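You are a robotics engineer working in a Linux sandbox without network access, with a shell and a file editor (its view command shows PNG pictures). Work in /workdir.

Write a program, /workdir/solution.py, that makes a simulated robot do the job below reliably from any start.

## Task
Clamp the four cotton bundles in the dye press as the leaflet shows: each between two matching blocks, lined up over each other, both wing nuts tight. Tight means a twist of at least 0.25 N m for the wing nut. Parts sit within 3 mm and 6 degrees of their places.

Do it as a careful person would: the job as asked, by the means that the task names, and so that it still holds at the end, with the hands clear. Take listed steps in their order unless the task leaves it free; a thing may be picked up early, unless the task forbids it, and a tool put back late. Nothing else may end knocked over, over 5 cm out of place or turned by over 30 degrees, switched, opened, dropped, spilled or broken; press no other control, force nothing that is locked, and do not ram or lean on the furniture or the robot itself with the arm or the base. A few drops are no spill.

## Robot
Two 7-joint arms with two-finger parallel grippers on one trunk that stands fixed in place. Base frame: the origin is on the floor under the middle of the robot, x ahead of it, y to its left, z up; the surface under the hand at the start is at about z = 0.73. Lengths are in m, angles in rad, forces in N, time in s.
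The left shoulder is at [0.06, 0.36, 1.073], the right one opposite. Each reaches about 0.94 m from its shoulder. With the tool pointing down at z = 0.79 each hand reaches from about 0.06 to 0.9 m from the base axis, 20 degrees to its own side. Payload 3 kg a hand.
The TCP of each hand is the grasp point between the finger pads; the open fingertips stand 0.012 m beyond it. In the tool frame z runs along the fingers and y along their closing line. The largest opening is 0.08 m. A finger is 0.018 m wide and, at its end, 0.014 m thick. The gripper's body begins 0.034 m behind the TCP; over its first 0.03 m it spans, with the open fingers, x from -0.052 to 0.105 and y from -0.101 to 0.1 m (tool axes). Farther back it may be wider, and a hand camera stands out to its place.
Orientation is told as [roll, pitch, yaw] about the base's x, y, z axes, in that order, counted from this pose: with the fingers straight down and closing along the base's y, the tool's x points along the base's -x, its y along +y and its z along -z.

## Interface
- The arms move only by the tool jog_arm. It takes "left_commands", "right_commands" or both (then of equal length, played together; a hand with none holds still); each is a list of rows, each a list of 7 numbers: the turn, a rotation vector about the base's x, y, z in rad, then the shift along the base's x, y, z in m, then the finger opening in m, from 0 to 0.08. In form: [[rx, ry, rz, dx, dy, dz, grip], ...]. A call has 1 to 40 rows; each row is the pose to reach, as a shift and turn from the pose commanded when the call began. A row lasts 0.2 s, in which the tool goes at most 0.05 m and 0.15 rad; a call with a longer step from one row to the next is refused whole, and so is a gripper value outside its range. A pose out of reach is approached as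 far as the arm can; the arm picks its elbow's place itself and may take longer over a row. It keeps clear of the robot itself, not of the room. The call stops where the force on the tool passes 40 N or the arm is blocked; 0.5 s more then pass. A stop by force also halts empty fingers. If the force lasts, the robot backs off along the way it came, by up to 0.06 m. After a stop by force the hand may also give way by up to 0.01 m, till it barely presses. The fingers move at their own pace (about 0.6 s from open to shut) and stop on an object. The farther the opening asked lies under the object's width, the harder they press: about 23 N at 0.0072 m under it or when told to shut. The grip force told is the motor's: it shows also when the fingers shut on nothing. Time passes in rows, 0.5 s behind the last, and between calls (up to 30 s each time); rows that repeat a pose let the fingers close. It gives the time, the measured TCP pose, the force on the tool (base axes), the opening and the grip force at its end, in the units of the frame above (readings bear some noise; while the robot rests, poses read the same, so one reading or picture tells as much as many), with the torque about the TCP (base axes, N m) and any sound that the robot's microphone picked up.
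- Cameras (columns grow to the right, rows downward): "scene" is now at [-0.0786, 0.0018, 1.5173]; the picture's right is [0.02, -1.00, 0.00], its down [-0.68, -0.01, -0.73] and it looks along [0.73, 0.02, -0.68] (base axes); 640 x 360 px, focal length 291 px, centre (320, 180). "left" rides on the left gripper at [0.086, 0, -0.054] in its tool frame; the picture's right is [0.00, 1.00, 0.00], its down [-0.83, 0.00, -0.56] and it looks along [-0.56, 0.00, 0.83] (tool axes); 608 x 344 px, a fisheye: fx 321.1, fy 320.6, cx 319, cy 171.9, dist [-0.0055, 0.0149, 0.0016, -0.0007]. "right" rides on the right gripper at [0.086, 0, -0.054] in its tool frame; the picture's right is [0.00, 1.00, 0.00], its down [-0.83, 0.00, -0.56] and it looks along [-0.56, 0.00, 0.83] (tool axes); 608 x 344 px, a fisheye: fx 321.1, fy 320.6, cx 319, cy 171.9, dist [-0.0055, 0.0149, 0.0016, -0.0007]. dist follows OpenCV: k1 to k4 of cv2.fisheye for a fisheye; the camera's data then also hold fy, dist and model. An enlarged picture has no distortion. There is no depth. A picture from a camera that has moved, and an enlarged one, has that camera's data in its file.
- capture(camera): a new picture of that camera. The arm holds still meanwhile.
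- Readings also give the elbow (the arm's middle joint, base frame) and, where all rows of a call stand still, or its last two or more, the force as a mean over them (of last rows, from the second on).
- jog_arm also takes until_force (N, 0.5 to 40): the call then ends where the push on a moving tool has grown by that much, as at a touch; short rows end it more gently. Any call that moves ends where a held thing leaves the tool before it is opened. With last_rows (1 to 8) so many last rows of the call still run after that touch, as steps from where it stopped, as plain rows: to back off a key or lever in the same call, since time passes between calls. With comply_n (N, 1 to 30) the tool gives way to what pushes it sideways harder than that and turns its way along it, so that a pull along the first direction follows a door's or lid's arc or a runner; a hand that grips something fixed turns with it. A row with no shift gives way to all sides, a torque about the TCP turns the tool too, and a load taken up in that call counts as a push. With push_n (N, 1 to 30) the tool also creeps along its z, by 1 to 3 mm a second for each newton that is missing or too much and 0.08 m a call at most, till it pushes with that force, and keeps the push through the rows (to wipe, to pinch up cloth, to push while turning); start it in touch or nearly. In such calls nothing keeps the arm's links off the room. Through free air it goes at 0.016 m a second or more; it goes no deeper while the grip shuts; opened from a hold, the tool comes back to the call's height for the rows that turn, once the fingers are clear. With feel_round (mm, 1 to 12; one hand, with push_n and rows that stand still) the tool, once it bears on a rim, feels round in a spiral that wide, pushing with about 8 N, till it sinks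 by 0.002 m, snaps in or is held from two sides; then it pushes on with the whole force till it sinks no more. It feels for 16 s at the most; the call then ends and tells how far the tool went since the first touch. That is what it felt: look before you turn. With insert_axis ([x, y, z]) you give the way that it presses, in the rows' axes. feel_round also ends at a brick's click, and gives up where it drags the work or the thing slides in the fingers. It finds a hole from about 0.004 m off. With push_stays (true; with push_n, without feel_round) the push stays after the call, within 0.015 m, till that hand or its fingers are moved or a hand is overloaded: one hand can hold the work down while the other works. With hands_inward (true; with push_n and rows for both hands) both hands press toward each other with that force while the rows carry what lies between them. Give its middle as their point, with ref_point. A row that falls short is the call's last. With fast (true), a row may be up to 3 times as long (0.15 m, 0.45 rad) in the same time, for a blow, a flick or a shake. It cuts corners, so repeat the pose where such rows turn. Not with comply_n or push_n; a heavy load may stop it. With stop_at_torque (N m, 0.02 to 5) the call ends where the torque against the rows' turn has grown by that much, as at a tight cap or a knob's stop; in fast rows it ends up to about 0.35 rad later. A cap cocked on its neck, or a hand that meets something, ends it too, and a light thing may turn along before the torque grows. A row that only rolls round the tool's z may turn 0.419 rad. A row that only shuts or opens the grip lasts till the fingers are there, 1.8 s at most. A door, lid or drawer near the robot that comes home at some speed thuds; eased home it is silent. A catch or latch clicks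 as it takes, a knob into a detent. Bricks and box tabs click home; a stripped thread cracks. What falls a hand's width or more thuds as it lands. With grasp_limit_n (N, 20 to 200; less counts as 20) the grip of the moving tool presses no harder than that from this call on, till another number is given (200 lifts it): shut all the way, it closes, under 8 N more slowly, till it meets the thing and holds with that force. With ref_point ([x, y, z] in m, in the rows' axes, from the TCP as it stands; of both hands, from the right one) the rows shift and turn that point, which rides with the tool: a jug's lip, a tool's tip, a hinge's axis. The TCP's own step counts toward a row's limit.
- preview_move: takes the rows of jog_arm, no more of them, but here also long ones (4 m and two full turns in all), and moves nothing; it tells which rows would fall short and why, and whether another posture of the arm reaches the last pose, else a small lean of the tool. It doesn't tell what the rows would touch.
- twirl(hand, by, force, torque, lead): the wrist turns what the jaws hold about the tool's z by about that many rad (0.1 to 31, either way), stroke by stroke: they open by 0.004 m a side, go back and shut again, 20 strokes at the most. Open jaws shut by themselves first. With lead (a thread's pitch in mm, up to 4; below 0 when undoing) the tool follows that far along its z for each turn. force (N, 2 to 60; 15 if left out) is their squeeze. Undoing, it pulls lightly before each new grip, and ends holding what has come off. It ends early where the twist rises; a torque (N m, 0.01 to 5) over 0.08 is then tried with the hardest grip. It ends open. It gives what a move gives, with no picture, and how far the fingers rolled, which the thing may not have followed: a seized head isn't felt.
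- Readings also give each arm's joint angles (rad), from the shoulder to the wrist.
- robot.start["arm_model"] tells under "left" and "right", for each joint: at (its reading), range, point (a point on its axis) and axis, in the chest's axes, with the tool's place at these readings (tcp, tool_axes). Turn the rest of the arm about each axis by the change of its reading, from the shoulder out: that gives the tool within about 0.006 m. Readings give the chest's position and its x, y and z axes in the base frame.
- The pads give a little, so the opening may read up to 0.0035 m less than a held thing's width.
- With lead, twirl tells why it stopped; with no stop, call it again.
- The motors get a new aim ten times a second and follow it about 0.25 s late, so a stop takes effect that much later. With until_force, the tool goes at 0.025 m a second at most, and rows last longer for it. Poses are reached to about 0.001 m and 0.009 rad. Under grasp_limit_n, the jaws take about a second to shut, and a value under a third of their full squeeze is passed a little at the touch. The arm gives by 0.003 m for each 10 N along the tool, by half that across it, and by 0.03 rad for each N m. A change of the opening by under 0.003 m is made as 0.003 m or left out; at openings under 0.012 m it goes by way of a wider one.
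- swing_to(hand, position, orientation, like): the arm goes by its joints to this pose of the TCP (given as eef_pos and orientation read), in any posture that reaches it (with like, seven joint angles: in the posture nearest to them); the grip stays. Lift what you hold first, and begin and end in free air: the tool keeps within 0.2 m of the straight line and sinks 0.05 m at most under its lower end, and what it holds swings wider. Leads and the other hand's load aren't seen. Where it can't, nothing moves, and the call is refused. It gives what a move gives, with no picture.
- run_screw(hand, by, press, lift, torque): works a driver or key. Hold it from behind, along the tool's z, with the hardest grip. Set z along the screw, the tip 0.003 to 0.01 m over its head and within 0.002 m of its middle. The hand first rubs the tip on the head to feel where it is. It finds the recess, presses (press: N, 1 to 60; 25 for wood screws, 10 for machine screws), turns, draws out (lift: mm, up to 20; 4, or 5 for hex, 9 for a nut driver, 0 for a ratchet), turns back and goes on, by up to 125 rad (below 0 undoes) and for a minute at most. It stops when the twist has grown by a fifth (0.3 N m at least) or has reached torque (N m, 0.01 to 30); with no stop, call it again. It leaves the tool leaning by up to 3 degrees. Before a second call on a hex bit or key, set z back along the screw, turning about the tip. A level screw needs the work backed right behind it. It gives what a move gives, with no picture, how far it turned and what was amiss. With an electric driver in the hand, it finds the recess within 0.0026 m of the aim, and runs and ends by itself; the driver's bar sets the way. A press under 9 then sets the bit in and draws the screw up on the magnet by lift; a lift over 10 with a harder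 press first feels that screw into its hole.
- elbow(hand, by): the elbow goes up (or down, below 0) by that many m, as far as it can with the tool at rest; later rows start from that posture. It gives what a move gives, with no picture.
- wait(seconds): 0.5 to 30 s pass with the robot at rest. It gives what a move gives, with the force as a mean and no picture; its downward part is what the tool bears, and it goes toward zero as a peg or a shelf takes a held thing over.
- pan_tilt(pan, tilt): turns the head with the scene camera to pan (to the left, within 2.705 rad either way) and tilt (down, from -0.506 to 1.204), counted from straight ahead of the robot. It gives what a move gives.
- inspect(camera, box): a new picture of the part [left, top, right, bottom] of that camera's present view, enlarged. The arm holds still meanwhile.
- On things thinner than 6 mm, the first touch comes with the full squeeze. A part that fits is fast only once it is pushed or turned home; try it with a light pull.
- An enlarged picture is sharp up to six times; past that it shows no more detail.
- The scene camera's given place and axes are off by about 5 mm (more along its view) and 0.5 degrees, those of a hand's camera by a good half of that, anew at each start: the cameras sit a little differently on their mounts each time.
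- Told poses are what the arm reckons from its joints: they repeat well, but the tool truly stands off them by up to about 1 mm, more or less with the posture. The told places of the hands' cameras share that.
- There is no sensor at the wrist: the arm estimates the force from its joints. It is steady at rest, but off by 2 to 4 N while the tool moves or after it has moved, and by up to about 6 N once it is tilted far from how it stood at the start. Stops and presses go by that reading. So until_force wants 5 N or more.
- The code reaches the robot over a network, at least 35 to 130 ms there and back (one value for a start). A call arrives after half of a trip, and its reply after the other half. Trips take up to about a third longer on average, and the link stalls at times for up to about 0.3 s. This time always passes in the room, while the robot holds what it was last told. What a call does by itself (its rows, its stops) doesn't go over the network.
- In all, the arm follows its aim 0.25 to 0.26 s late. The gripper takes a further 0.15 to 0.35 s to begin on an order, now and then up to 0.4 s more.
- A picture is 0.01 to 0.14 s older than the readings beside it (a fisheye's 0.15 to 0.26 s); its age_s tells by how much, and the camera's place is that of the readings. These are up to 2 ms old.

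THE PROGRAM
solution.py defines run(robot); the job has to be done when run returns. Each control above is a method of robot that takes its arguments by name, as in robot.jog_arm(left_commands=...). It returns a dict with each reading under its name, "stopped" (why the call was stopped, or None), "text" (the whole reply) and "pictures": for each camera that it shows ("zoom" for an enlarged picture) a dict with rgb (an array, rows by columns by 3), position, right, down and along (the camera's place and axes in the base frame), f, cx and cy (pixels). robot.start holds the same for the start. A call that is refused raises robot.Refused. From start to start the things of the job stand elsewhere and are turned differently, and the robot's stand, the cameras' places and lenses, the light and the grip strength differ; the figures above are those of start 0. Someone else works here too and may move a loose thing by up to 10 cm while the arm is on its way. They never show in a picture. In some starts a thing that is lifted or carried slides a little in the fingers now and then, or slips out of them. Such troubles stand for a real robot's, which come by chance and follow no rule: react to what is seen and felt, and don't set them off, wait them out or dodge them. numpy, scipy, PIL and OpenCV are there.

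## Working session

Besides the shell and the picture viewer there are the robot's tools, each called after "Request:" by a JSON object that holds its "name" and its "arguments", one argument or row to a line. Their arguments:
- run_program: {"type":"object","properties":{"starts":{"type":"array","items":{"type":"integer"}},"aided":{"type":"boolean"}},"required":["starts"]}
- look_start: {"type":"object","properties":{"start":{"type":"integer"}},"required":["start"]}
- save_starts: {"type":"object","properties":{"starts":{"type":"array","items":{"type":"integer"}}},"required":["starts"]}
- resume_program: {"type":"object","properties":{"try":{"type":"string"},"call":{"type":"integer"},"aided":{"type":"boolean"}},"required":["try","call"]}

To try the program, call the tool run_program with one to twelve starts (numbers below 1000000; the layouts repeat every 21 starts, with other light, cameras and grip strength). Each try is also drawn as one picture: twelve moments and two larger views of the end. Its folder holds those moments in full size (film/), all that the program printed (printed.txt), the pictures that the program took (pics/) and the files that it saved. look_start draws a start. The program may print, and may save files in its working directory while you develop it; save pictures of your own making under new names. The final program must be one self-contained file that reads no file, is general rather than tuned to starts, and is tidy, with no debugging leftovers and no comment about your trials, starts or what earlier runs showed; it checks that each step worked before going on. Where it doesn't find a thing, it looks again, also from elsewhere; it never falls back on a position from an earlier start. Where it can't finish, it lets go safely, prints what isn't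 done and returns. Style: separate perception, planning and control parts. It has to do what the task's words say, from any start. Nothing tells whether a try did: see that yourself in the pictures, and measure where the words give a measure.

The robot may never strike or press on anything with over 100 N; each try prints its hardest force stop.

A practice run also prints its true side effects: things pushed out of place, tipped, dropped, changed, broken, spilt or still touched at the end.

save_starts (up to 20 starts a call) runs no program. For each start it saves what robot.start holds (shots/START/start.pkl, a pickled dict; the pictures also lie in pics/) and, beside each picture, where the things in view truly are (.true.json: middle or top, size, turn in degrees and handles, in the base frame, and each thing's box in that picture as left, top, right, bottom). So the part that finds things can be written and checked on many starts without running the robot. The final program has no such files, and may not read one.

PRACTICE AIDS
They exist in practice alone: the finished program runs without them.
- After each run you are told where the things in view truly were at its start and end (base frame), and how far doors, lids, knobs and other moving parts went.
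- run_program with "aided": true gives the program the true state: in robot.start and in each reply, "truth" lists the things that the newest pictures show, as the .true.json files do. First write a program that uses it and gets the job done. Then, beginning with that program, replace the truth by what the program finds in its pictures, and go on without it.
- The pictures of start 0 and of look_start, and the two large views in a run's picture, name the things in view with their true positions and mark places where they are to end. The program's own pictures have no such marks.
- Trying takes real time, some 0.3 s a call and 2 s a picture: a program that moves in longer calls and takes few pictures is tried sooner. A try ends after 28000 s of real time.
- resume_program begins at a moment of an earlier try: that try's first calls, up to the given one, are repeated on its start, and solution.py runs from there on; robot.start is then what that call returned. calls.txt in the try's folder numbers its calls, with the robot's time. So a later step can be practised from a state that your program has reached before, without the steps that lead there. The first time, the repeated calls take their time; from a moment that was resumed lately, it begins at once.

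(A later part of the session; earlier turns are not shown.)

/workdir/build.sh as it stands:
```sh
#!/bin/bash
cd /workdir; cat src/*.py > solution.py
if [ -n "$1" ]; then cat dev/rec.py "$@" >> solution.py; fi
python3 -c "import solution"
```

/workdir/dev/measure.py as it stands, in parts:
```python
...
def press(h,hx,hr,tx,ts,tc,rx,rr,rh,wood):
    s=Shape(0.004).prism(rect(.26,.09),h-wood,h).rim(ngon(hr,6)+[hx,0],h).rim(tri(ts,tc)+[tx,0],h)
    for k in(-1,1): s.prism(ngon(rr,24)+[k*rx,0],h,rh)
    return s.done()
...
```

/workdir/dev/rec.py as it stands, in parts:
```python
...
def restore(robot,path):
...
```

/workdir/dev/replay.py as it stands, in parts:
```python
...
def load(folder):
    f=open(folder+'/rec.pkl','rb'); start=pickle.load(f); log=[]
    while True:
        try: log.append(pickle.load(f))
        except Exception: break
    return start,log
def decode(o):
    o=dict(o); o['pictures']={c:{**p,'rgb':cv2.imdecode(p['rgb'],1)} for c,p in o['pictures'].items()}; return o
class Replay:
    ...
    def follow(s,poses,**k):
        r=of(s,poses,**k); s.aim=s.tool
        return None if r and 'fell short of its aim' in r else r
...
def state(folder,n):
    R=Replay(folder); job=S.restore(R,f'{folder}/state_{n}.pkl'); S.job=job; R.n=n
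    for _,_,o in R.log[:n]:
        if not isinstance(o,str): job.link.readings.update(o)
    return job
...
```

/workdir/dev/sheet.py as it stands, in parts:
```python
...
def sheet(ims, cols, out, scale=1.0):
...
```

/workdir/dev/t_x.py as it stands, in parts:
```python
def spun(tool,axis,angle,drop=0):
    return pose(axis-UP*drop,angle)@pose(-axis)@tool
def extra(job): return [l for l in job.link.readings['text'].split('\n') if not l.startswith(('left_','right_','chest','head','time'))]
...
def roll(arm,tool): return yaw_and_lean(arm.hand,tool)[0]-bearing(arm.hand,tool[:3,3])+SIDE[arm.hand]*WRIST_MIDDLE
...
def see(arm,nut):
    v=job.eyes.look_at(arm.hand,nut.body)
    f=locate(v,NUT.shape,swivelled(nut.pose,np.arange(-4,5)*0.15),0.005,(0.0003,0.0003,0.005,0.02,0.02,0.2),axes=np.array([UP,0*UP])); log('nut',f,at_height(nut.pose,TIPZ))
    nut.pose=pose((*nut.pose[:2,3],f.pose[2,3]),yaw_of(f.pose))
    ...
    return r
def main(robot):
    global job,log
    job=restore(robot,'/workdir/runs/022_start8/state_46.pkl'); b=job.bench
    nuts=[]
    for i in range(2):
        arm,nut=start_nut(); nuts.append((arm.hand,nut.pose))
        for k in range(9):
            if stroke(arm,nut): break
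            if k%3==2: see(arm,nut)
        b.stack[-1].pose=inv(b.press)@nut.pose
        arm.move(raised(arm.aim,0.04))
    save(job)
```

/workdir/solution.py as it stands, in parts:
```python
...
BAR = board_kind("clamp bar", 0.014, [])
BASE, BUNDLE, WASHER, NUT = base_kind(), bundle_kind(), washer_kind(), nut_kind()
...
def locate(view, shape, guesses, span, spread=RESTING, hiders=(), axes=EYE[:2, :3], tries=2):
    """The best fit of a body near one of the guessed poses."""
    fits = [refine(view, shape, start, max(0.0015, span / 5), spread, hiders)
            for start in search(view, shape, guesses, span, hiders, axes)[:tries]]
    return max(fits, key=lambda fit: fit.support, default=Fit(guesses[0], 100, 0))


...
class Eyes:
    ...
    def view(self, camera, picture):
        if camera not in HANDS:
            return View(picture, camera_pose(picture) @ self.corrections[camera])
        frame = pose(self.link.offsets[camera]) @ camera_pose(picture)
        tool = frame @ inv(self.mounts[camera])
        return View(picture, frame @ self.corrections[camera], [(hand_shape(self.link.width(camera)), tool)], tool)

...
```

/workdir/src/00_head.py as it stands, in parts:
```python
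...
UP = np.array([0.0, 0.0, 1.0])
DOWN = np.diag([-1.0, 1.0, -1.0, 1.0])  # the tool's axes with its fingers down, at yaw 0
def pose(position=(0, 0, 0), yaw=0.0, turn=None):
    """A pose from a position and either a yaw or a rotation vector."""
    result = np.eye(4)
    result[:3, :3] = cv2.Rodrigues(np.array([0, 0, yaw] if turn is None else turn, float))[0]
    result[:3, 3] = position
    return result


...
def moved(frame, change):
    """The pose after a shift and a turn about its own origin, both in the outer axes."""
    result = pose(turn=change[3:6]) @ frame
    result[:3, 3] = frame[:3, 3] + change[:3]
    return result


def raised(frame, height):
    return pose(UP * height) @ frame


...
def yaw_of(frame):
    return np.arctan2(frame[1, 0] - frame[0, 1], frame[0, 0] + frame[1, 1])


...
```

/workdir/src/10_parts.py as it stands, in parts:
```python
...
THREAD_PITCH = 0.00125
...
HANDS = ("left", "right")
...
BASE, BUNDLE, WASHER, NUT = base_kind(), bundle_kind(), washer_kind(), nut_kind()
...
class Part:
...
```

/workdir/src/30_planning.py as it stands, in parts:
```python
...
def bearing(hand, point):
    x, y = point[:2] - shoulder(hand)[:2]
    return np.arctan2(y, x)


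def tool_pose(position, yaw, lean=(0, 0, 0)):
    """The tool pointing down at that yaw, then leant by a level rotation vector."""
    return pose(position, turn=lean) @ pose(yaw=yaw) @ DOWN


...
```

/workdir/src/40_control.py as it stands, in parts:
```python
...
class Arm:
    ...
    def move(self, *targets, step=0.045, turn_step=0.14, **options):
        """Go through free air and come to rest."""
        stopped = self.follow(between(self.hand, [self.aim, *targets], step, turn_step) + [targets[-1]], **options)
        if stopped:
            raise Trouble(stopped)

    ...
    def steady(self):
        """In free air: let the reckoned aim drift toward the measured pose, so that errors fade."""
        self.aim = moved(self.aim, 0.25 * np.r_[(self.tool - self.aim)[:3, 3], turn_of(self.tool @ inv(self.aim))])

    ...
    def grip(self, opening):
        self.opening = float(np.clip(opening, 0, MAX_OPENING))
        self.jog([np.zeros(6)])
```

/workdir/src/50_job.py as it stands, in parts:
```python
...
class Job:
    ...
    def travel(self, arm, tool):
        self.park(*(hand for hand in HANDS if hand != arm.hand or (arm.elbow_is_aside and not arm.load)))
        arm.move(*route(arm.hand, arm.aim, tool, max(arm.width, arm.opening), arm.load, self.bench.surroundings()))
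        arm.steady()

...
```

Request:
{"name": "resume_program", "arguments": {
  "try": "runs/022_start8",
  "call": 497
}}

```text
start 8: the program ran to its end; ended at 977 s after 179 calls; force stops 0; side effects: none; picture: runs/029_start8/film.png
truly, at the start (base frame, m): press base middle [0.717, -0.037, 0.817], turned -89.0 degrees; middle board middle [0.774, 0.264, 0.745], turned -89.0 degrees; clamp bar middle [0.78, -0.336, 0.746], turned -89.0 degrees; triangle block middle [0.588, 0.211, 0.746], turned -89.0 degrees; triangle block middle [0.679, 0.132, 0.746], turned -119.0 degrees; cotton bundle middle [0.585, -0.278, 0.748], turned -95.0 degrees; hexagon block middle [0.673, 0.368, 0.746], turned -64.0 degrees; hexagon block middle [0.584, 0.289, 0.746], turned -94.0 degrees; cotton bundle middle [0.586, -0.378, 0.748], turned -91.0 degrees; round block middle [0.675, 0.212, 0.746], turned -39.0 degrees; round block middle [0.585, 0.133, 0.746], turned -69.0 degrees; cotton bundle middle [0.68, -0.277, 0.748], turned -87.0 degrees; square block middle [0.583, 0.367, 0.746], turned -14.0 degrees; square block middle [0.674, 0.29, 0.746], turned -44.0 degrees; cotton bundle middle [0.681, -0.377, 0.748], turned -83.0 degrees; thick washer middle [0.538, -0.18, 0.743], turned -136.0 degrees
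truly, at the end (base frame, m): press base middle [0.717, -0.036, 0.817], turned -89.0 degrees; middle board middle [0.718, -0.037, 0.813], turned -89.0 degrees; clamp bar middle [0.718, -0.037, 0.869], turned -89.0 degrees; triangle block middle [0.722, 0.005, 0.767], turned -90.0 degrees; triangle block middle [0.715, 0.008, 0.8], turned 31.0 degrees; cotton bundle middle [0.718, -0.077, 0.784], turned -89.0 degrees; hexagon block middle [0.718, -0.078, 0.767], turned -90.0 degrees; cotton bundle middle [0.719, -0.078, 0.838], turned -89.0 degrees; round block middle [0.717, 0.005, 0.855], turned -32.0 degrees; round block middle [0.718, 0.005, 0.822], turned -76.0 degrees; cotton bundle middle [0.717, 0.005, 0.784], turned -89.0 degrees; cotton bundle middle [0.719, 0.004, 0.838], turned -90.0 degrees; thick washer middle [0.719, -0.144, 0.879], turned -130.0 degrees; thick washer middle [0.716, 0.071, 0.88], turned 113.0 degrees; wing nut middle [0.716, 0.072, 0.896], turned 32.0 degrees; wing nut middle [0.719, -0.144, 0.894], turned 123.0 degrees
]
27 press 0.70/159 [-1.1 -0.0 0.0] [-0.0 -0.0 0.0]
30 held 0.96/106 [0.2 0.2 -0.2] [-0.1 -0.2 0.4]
30 press 0.98/56 [0.1 0.0 0.1] [-0.0 0.0 0.0]
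33 felt -4.0
33 felt dev [-0.1 0.2 0.0] [-0.2 1.3 0.0] T -0.06 w 15.3
34 turned dev [0.1 -0.6 -0.6] [-2.5 0.4 7.7] T -0.04 w 15.3
35 turned dev [-0.3 -0.1 -1.7] [-2.8 1.4 6.8] T 0.07 w 15.3
False
36 pulled dev [-0.2 -0.9 -5.1] [0.6 -3.6 -13.0] T 0.03 w 15.3
39 nut 0.99/146 [0.4 0.1 -5.1] [0.4 0.8 -0.8]
44 stroke dev [0.6 0.3 -0.1] [3.8 -0.8 -0.3] T 0.04 w 16.2
49 stroke dev [-0.5 0.7 0.7] [-2.1 0.1 -0.8] T -0.11 w 15.3
54 stroke dev [0.0 -0.0 -0.2] [-0.3 -0.2 0.1] T -0.04 w 15.3
57 nut 0.99/147 [0.2 -0.4 -6.8] [0.1 0.3 23.2]
62 stroke dev [0.0 -0.0 0.1] [0.7 -0.1 0.1] T -0.05 w 16.2
67 stroke dev [0.0 0.3 -0.1] [1.4 -0.8 -2.0] T -0.01 w 16.2
72 stroke dev [-0.5 0.1 0.1] [0.9 -0.7 -0.1] T -0.08 w 16.2
75 nut 0.96/151 [0.3 -0.3 -8.6] [-0.2 0.7 1.5]
80 stroke dev [0.4 -0.2 -0.3] [1.7 0.1 -0.9] T -0.16 w 16.2
85 stroke dev [0.4 0.0 0.3] [0.2 0.4 -0.9] T -0.05 w 16.2
90 stroke dev [-0.1 -0.1 0.4] [-1.0 1.9 -0.8] T -0.10 w 15.3
93 nut 0.99/147 [0.1 -0.3 -10.3] [-0.2 0.6 23.2]
101 == 17 wing nut
104 seen 0.89/156 [0.0 0.4 0.0] [0.0 0.0 0.5]
107 width -1.7
109 seen 0.96/118 [0.5 -0.0 0.0] [0.0 -0.0 -1.3]
109 seen 0.95/118 [-0.5 -0.4 0.5] [0.3 0.1 -0.2]
113 held 0.98/118 [0.0 0.2 -0.1] [-0.0 0.2 0.3]
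113 press 0.97/185 [0.5 0.7 -0.1] [0.0 0.0 0.1]
116 held 0.99/118 [-0.0 0.1 -0.0] [-0.0 0.1 0.0]
116 press 0.95/55 [-0.1 -0.1 0.1] [0.0 -0.0 -0.0]
119 felt -5.8
119 felt dev [0.1 0.3 0.0] [1.6 0.5 2.9] T 0.01 w 15.3
120 turned dev [0.1 0.1 -0.9] [-4.2 -2.1 9.5] T 0.12 w 15.3
121 turned dev [0.2 0.2 -1.6] [-2.7 -1.0 8.4] T 0.08 w 15.3
True
122 pulled dev [0.4 -0.2 0.0] [-1.6 -4.5 -8.4] T 0.16 w 15.3
125 nut 0.98/145 [0.1 0.2 -7.0] [-0.2 -0.1 -0.8]
130 stroke dev [0.5 -0.9 1.9] [1.7 -2.6 -0.6] T -0.02 w 16.0
135 stroke dev [-0.1 0.1 1.4] [0.8 1.6 -1.9] T -0.04 w 16.0
140 stroke dev [-0.2 -0.1 1.7] [0.8 1.8 -1.8] T 0.00 w 16.0
143 nut 0.97/134 [-0.1 0.2 -8.9] [-0.1 -0.0 0.1]
147 stroke dev [-0.1 -0.0 2.2] [-0.9 1.3 -1.1] T 0.10 w 16.0
152 stroke dev [0.1 -0.1 2.0] [-0.6 -0.5 0.2] T -0.07 w 16.0
157 stroke dev [-0.0 0.2 2.3] [0.1 -1.3 0.5] T -0.02 w 16.0
160 nut 0.94/158 [0.0 0.1 -11.0] [-0.3 -0.3 0.9]
165 stroke dev [0.2 -0.3 1.7] [-1.7 -2.3 -2.4] T -0.05 w 16.0
170 stroke dev [-0.1 0.1 1.8] [1.2 0.1 -1.6] T -0.02 w 16.0
175 stroke dev [0.0 -0.1 1.3] [1.3 1.1 -2.5] T 0.03 w 16.0
178 nut 0.89/157 [-0.0 0.2 -12.8] [-0.2 -0.3 2.9]
```

```bash
cd /workdir
cp dev/t_x.py dev/t_thread.py; python3 - <<'E'
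s=open('/workdir/dev/t_x.py').read()
s=s[:s.index('def main')]+'''def slow(arm,nut,limit):
    tools=[pose(nut.pose[:3,3]+UP*0.0155,yaw_of(nut.pose)+y-0.39)@DOWN for y in (0,np.pi)]
    tool=min(tools,key=lambda t:abs(roll(arm,t)-1.2))
    arm.move(tool); arm.steady(); arm.grip(0); T=[arm.torque]; W=[arm.width]
    for k in range(8):
        arm.follow([spun(arm.aim,tool[:3,3],-a) for a in (0.13,0.26,0.393,0.393,0.393)]); T.append(arm.torque); W.append(arm.width)
        nut.pose=moved(nut.pose,np.r_[0,0,-THREAD_PITCH/16,0,0,-0.393])
        if arm.torque>limit: break
    lag=yaw_of(arm.tool@inv(arm.aim)); e=extra(job)[1:]
    arm.grip(0.05); print(arm.hand,T,'lag %.3f'%lag,'free',arm.torque,'w',W[0],W[-1],e); see(arm,nut)
    return T[-1]
def main(robot):
    global job,log
    job=restore(robot,'/workdir/runs/029_start8/state_179.pkl'); b=job.bench
    nuts=[(job.arms[h],Part(NUT,b.press@p.pose)) for h,p in zip(HANDS,b.stack[-2:])]
    for limit in (0.2,0.5,1.0):
        for arm,nut in nuts:
            job.travel(arm,tool_pose(nut.pose[:3,3]+UP*0.055,bearing(arm.hand,nut.pose[:3,3])))
            see(arm,nut)
            for k in range(6):
                tools=[pose(nut.pose[:3,3]+UP*0.055,yaw_of(nut.pose)+y-0.39)@DOWN for y in (0,np.pi)]
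                if not k: arm.move(min(tools,key=lambda t:abs(roll(arm,t)-1.2)))
                if slow(arm,nut,limit)>limit: break
            arm.move(raised(arm.aim,0.04))
'''
open('/workdir/dev/t_x.py','w').write(s)
E
./build.sh dev/t_x.py
```

```text
(no output)
```

Request:
{"name": "resume_program", "arguments": {
  "try": "runs/029_start8",
  "call": 676
}}

```text
start 8: the program ran to its end; ended at 1409 s after 270 calls; force stops 0; side effects: none; picture: runs/030_start8/film.png
truly, at the start (base frame, m): press base middle [0.717, -0.037, 0.817], turned -89.0 degrees; middle board middle [0.774, 0.264, 0.745], turned -89.0 degrees; clamp bar middle [0.78, -0.336, 0.746], turned -89.0 degrees; triangle block middle [0.588, 0.211, 0.746], turned -89.0 degrees; triangle block middle [0.679, 0.132, 0.746], turned -119.0 degrees; cotton bundle middle [0.585, -0.278, 0.748], turned -95.0 degrees; hexagon block middle [0.673, 0.368, 0.746], turned -64.0 degrees; hexagon block middle [0.584, 0.289, 0.746], turned -94.0 degrees; cotton bundle middle [0.586, -0.378, 0.748], turned -91.0 degrees; round block middle [0.675, 0.212, 0.746], turned -39.0 degrees; round block middle [0.585, 0.133, 0.746], turned -69.0 degrees; cotton bundle middle [0.68, -0.277, 0.748], turned -87.0 degrees; square block middle [0.583, 0.367, 0.746], turned -14.0 degrees; square block middle [0.674, 0.29, 0.746], turned -44.0 degrees; cotton bundle middle [0.681, -0.377, 0.748], turned -83.0 degrees; thick washer middle [0.538, -0.18, 0.743], turned -136.0 degrees
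truly, at the end (base frame, m): press base middle [0.82, 0.061, 0.816], turned -36.0 degrees; middle board middle [0.82, 0.061, 0.811], turned -36.0 degrees; clamp bar middle [0.822, 0.061, 0.866], turned -36.0 degrees; triangle block middle [0.787, 0.089, 0.767], turned -37.0 degrees; triangle block middle [0.782, 0.085, 0.8], turned 84.0 degrees; cotton bundle middle [0.851, 0.037, 0.781], turned -36.0 degrees; hexagon block middle [0.854, 0.037, 0.797], turned -36.0 degrees; hexagon block middle [0.852, 0.036, 0.765], turned -37.0 degrees; cotton bundle middle [0.854, 0.037, 0.835], turned -36.0 degrees; round block middle [0.788, 0.085, 0.854], turned 21.0 degrees; round block middle [0.787, 0.087, 0.821], turned -23.0 degrees; cotton bundle middle [0.785, 0.086, 0.783], turned -36.0 degrees; square block middle [0.854, 0.038, 0.819], turned 54.0 degrees; square block middle [0.855, 0.036, 0.851], turned -36.0 degrees; cotton bundle middle [0.789, 0.086, 0.837], turned -37.0 degrees; thick washer middle [0.908, -0.002, 0.875], turned -77.0 degrees
0.007 free -0.07 w 0.0153 0.0162 []
47 nut 0.99/151 [0.1 -0.1 -12.0] [-0.1 0.4 12.3]
53 nut 0.96/159 [0.0 0.9 -12.3] [-0.1 -0.3 1.0]
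right [-0.16, 0.13, 0.23] lag 0.011 free -0.05 w 0.0153 0.0162 []
61 nut 0.94/150 [-0.1 0.3 -12.3] [0.0 -0.4 11.6]
67 nut 0.91/159 [-0.1 0.1 -12.5] [-0.4 -0.8 -0.3]
left [-0.09, 0.44, 0.73] lag 0.023 free 0.0 w 0.0153 0.0167 []
75 nut 0.95/153 [0.0 0.2 -12.2] [-0.2 -0.2 15.2]
81 nut 0.97/159 [-0.2 0.6 -12.3] [-0.5 -1.0 -0.5]
right [-0.04, 0.45, 0.48, 0.43, 0.46, 0.57] lag 0.016 free 0.02 w 0.0153 0.0168 []
92 nut 0.93/151 [0.3 0.9 -13.4] [-0.1 -0.2 15.2]
98 nut 0.91/169 [-0.2 0.1 -12.2] [-0.1 0.1 -0.1]
left [0.01, 0.85, 0.4, 0.5, 0.49, 0.6, 0.54, 0.53, 0.53] lag 0.014 free -0.16 w 0.0153 0.0185 []
112 nut 0.91/152 [-0.6 -0.9 -10.9] [0.7 -0.5 17.1]
left [-0.08, 0.6, 0.41, 0.51, 0.47, 0.48, 0.47, 0.47, 0.52] lag 0.019 free -0.04 w 0.015 0.0185 []
126 nut 0.40/150 [0.0 -0.2 -13.1] [-1.5 0.2 -17.6]
left [0.04, 0.35, -0.1, -0.11, 0.03, -0.09, 0.0, -0.05, -0.01] lag 0.002 free -0.06 w 0.0257 0.0 []
139 nut 0.26/153 [0.0 0.0 -9.5] [-0.4 -0.6 17.2]
left [0.02, -0.1, -0.09, -0.08, -0.19, 0.0, -0.01, -0.01, -0.12] lag 0.000 free -0.12 w 0.0 0.0 []
153 nut 0.18/153 [-0.1 0.3 -12.1] [-1.1 -0.3 14.7]
left [-0.02, -0.08, -0.03, -0.04, -0.05, -0.09, -0.09, 0.05, -0.11] lag -0.005 free -0.11 w 0.0 0.0 []
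167 nut 0.25/159 [-0.2 0.2 -9.2] [-0.3 -0.5 32.6]
left [-0.07, -0.15, -0.02, -0.11, 0.11, -0.04, -0.15, -0.06, 0.05] lag 0.004 free 0.02 w 0.0 0.0 []
181 nut 0.13/157 [-0.2 0.1 -6.6] [0.7 -0.5 27.6]
187 nut 0.12/138 [-0.0 0.0 -11.6] [0.4 -0.4 26.9]
right [-0.15, -0.02, -0.13, -0.04, 0.0, -0.12, 0.02, -0.06, -0.08] lag -0.003 free -0.09 w 0.0 0.0 []
201 nut 0.12/152 [0.1 0.3 -14.0] [-0.9 0.6 14.9]
right [-0.06, -0.02, 0.02, -0.19, -0.14, -0.11, -0.09, -0.07, 0.0] lag 0.002 free 0.0 w 0.0 0.0 []
215 nut 0.21/150 [-0.0 -0.1 -11.4] [0.0 -0.2 -25.3]
right [-0.09, -0.05, -0.1, -0.14, -0.1, -0.11, -0.14, -0.06, -0.03] lag -0.003 free -0.03 w 0.0 0.0 []
228 nut 0.04/156 [0.0 0.1 -12.3] [-0.1 0.3 23.6]
right [-0.01, 0.01, -0.07, -0.07, -0.06, -0.01, -0.05, -0.14, -0.18] lag 0.002 free -0.18 w 0.0 0.0 []
242 nut 0.16/150 [-0.1 0.2 -12.0] [0.5 -0.7 -27.6]
right [-0.17, -0.15, -0.2, -0.05, -0.08, 0.02, -0.08, 0.02, -0.05] lag -0.003 free -0.05 w 0.0 0.0 []
255 nut 0.05/158 [0.0 0.0 -11.8] [0.0 0.1 28.7]
right [-0.08, 0.04, -0.14, 0.05, -0.08, 0.02, 0.01, 0.01, -0.12] lag -0.004 free -0.12 w 0.0 0.0 []
269 nut 0.17/153 [-0.1 0.3 -11.4] [-0.3 -0.7 -35.4]
```

```bash
cd /workdir && head -14 runs/030_start8/printed.txt; python3 - <<'E'
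from dev.replay import *
st,log=load('runs/030_start8')
for i,(n,k,o) in enumerate(log[:125]):
    t=[l for l in o['text'].split('\n') if 'sound' in l or 'heard' in l or 'click' in l or 'crack' in l]
    if t: print(i+1,t)
print(log[60-3][2].keys())
sheet([decode(log[n-1][2])['pictures']['zoom']['rgb'][:,:,::-1] for n in (47,75,92)],3,'/tmp/s.png',0.6)
E
```

```text
5 nut 0.96/159 [-0.3 -0.7 -10.5] [0.3 -0.2 -0.1]
left [-0.03, 0.01, -0.01, -0.09, -0.14, -0.06, -0.02, -0.04, -0.1] lag -0.005 free -0.1 w 0.0153 0.0153 []
19 nut 0.99/145 [0.1 -0.6 -10.8] [-0.1 0.4 0.6]
left [-0.08, 0.03, 0.11, -0.03, 0.01, -0.03, -0.02, 0.03, -0.11] lag -0.001 free -0.03 w 0.0153 0.0153 []
33 nut 0.99/146 [0.0 -0.4 -11.4] [-0.1 0.4 0.8]
left [-0.04, -0.12, -0.04, -0.01, -0.1, -0.04, 0.13, 0.11, 0.22] lag 0.007 free -0.07 w 0.0153 0.0162 []
47 nut 0.99/151 [0.1 -0.1 -12.0] [-0.1 0.4 12.3]
53 nut 0.96/159 [0.0 0.9 -12.3] [-0.1 -0.3 1.0]
right [-0.16, 0.13, 0.23] lag 0.011 free -0.05 w 0.0153 0.0162 []
61 nut 0.94/150 [-0.1 0.3 -12.3] [0.0 -0.4 11.6]
67 nut 0.91/159 [-0.1 0.1 -12.5] [-0.4 -0.8 -0.3]
left [-0.09, 0.44, 0.73] lag 0.023 free 0.0 w 0.0153 0.0167 []
75 nut 0.95/153 [0.0 0.2 -12.2] [-0.2 -0.2 15.2]
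81 nut 0.97/159 [-0.2 0.6 -12.3] [-0.5 -1.0 -0.5]
dict_keys(['stopped', 'text', 'time_s', 'left_eef_pos', 'left_orientation', 'left_contact_force', 'left_mean force', 'left_ft_torque', 'left_grip_width', 'left_gripper_force', 'left_joint angles', 'left_elbow', 'right_eef_pos', 'right_orientation', 'right_contact_force', 'right_mean force', 'right_ft_torque', 'right_grip_width', 'right_gripper_force', 'right_joint angles', 'right_elbow', "right joints allow a turn about the tool's z of", 'chest position', 'chest axes', 'head pan, tilt', 'pictures'])
```

View /tmp/s.png

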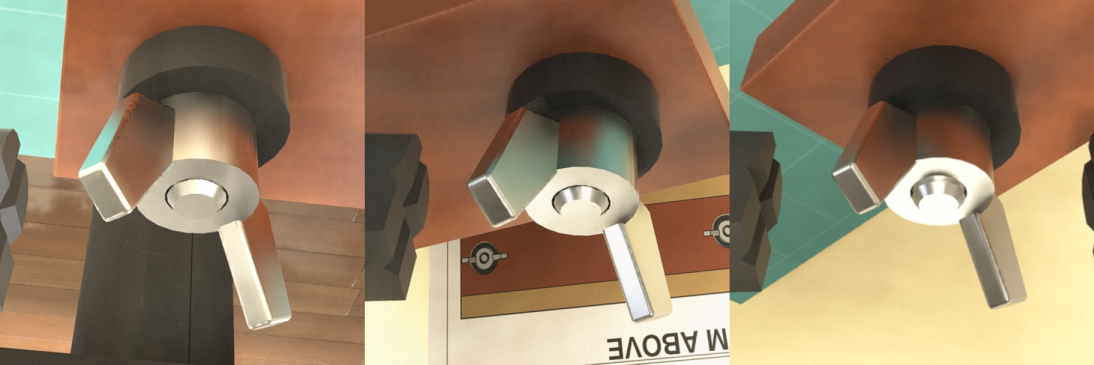

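```bash
cd /workdir && python3 - <<'E'
from dev.replay import *
from solution import *
st,log=load('runs/030_start8')
job=state('runs/029_start8',179); b=job.bench
bar=b.press@b.stack[13].pose
for n in (5,47,53,61,67,75,81,92,98,112):
    o=decode(log[n-1][2]); cam=log[n-1][1]['camera']; job.link.readings[cam+'_grip_width']=0.05
    v=job.eyes.view(cam,o['pictures']['zoom'])
    ax=(b.press@b.stack[16+(cam=='right')].pose)[:3,3]
    f=locate(v,BAR.shape,[pose(ax,a)@pose(-ax)@bar for a in np.arange(-1.5,1.5,0.04)],0.006,(0.005,0.005,0,0,0,0.2),[(WASHER.shape,b.press@p.pose) for p in b.stack[14:16]])
    print(n,cam,round(f.support,2),f.shown,round(np.degrees(yaw_of(f.pose@inv(bar))),1))
for i in list(range(67,74))+list(range(81,111)):
    n,k,o=log[i]; h='left' if 'left_commands' in k else 'right'
    if n=='jog_arm' and len(k[h+'_commands'])<=5: print(i+1,h,o[h+'_eef_pos'],o[h+'_orientation'],o[h+'_contact_force'],o[h+'_ft_torque'],o[h+'_grip_width'])
E
```

```text
5 left 0.96 83 0.0
47 left 0.76 33 0.0
53 right 0.97 96 -0.0
61 right 0.9 69 -0.1
67 left 0.96 93 -0.1
75 left 0.88 48 -0.1
81 right 0.99 89 -0.1
92 right 0.87 39 1.0
98 left 0.96 70 -0.1
112 left 0.61 31 41.8
69 left [0.7161, 0.0724, 0.8989] [0.002, 0.002, 0.398] [0.7, 0.3, -1.4] [-0.05, -0.07, -0.09] 0.0502
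70 left [0.7161, 0.0726, 0.899] [0.002, 0.002, 0.398] [0.2, 1.3, -0.9] [-0.05, -0.07, -0.09] 0.0153
71 left [0.7161, 0.0726, 0.899] [0.001, 0.002, 0.023] [0.2, 1.0, 0.1] [-0.12, -0.02, 0.44] 0.0163
72 left [0.7161, 0.0726, 0.899] [0.002, 0.002, -0.363] [0.3, 1.2, -0.2] [-0.03, -0.17, 0.73] 0.0167
73 left [0.7161, 0.0727, 0.8989] [0.002, 0.002, -0.381] [1.0, 0.0, -0.5] [0.07, 0.06, 0.0] 0.0496
83 right [0.7183, -0.1446, 0.8994] [-0.002, -0.002, 1.154] [-0.6, -0.9, 1.6] [0.34, -0.15, 0.0] 0.0502
84 right [0.7182, -0.1444, 0.8991] [-0.002, -0.001, 1.156] [-2.2, -0.7, 2.8] [0.36, -0.21, -0.04] 0.0153
85 right [0.7187, -0.1438, 0.899] [0.004, -0.002, 0.778] [1.2, 2.3, -0.3] [0.1, -0.07, 0.45] 0.0168
86 right [0.7185, -0.1437, 0.8989] [0.005, 0.002, 0.385] [1.5, 6.5, 0.1] [-0.11, -0.08, 0.48] 0.0167
87 right [0.7184, -0.1435, 0.8988] [0.005, 0.0, -0.007] [0.5, 2.1, 2.1] [0.33, 0.04, 0.43] 0.0168
88 right [0.7184, -0.1433, 0.8988] [0.003, 0.0, -0.4] [1.2, 3.9, 0.8] [0.02, -0.06, 0.46] 0.0168
89 right [0.7185, -0.1433, 0.8989] [0.001, -0.002, -0.792] [0.0, 4.4, 0.9] [0.14, -0.11, 0.57] 0.0168
90 right [0.7184, -0.1445, 0.8987] [0.002, -0.002, -0.81] [-0.3, 0.7, 1.4] [0.05, -0.1, 0.02] 0.05
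93 right [0.719, -0.1445, 0.9395] [0.003, -0.002, -0.81] [0.3, -2.5, 1.7] [0.29, 0.13, 0.05] 0.05
99 left [0.7163, 0.0728, 0.9394] [-0.002, 0.0, -0.121] [1.3, 1.5, -0.5] [-0.19, 0.08, -0.07] 0.0496
100 left [0.7162, 0.0726, 0.8997] [-0.002, 0.002, -0.122] [1.1, -0.3, -1.0] [-0.03, 0.03, 0.0] 0.0496
101 left [0.7162, 0.0725, 0.8998] [-0.002, 0.0, -0.122] [1.4, -1.3, -0.8] [-0.05, 0.06, 0.01] 0.0153
102 left [0.7163, 0.0727, 0.8999] [-0.002, 0.002, -0.489] [-1.1, -0.6, -0.2] [0.07, -0.29, 0.85] 0.0202
103 left [0.7151, 0.0682, 0.8999] [-0.004, -0.005, -0.9] [2.9, -7.4, -0.8] [-0.21, 0.09, 0.4] 0.0168
104 left [0.7143, 0.0666, 0.9] [0.005, -0.002, -1.293] [-0.4, -9.0, -0.3] [-0.02, -0.07, 0.5] 0.0184
105 left [0.7139, 0.068, 0.9004] [0.003, -0.005, -1.684] [-1.2, -9.4, -0.3] [0.21, 0.1, 0.49] 0.0179
106 left [0.7123, 0.0676, 0.9003] [0.002, -0.005, -2.075] [-7.5, -6.4, 0.9] [0.09, 0.0, 0.6] 0.0179
107 left [0.7117, 0.0689, 0.9004] [0.004, -0.005, -2.469] [-11.2, -3.4, 2.7] [-0.11, -0.1, 0.54] 0.018
108 left [0.7133, 0.0712, 0.9003] [0.003, -0.007, -2.864] [-10.4, -1.0, 1.8] [0.18, 0.0, 0.53] 0.018
109 left [0.7147, 0.073, 0.9002] [0.002, 0.0, 3.032] [-8.3, 3.9, 2.2] [-0.02, -0.05, 0.53] 0.0185
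110 left [0.7146, 0.0729, 0.9003] [0.003, 0.0, 3.035] [0.6, -0.1, -0.7] [0.0, 0.04, -0.16] 0.0502
```

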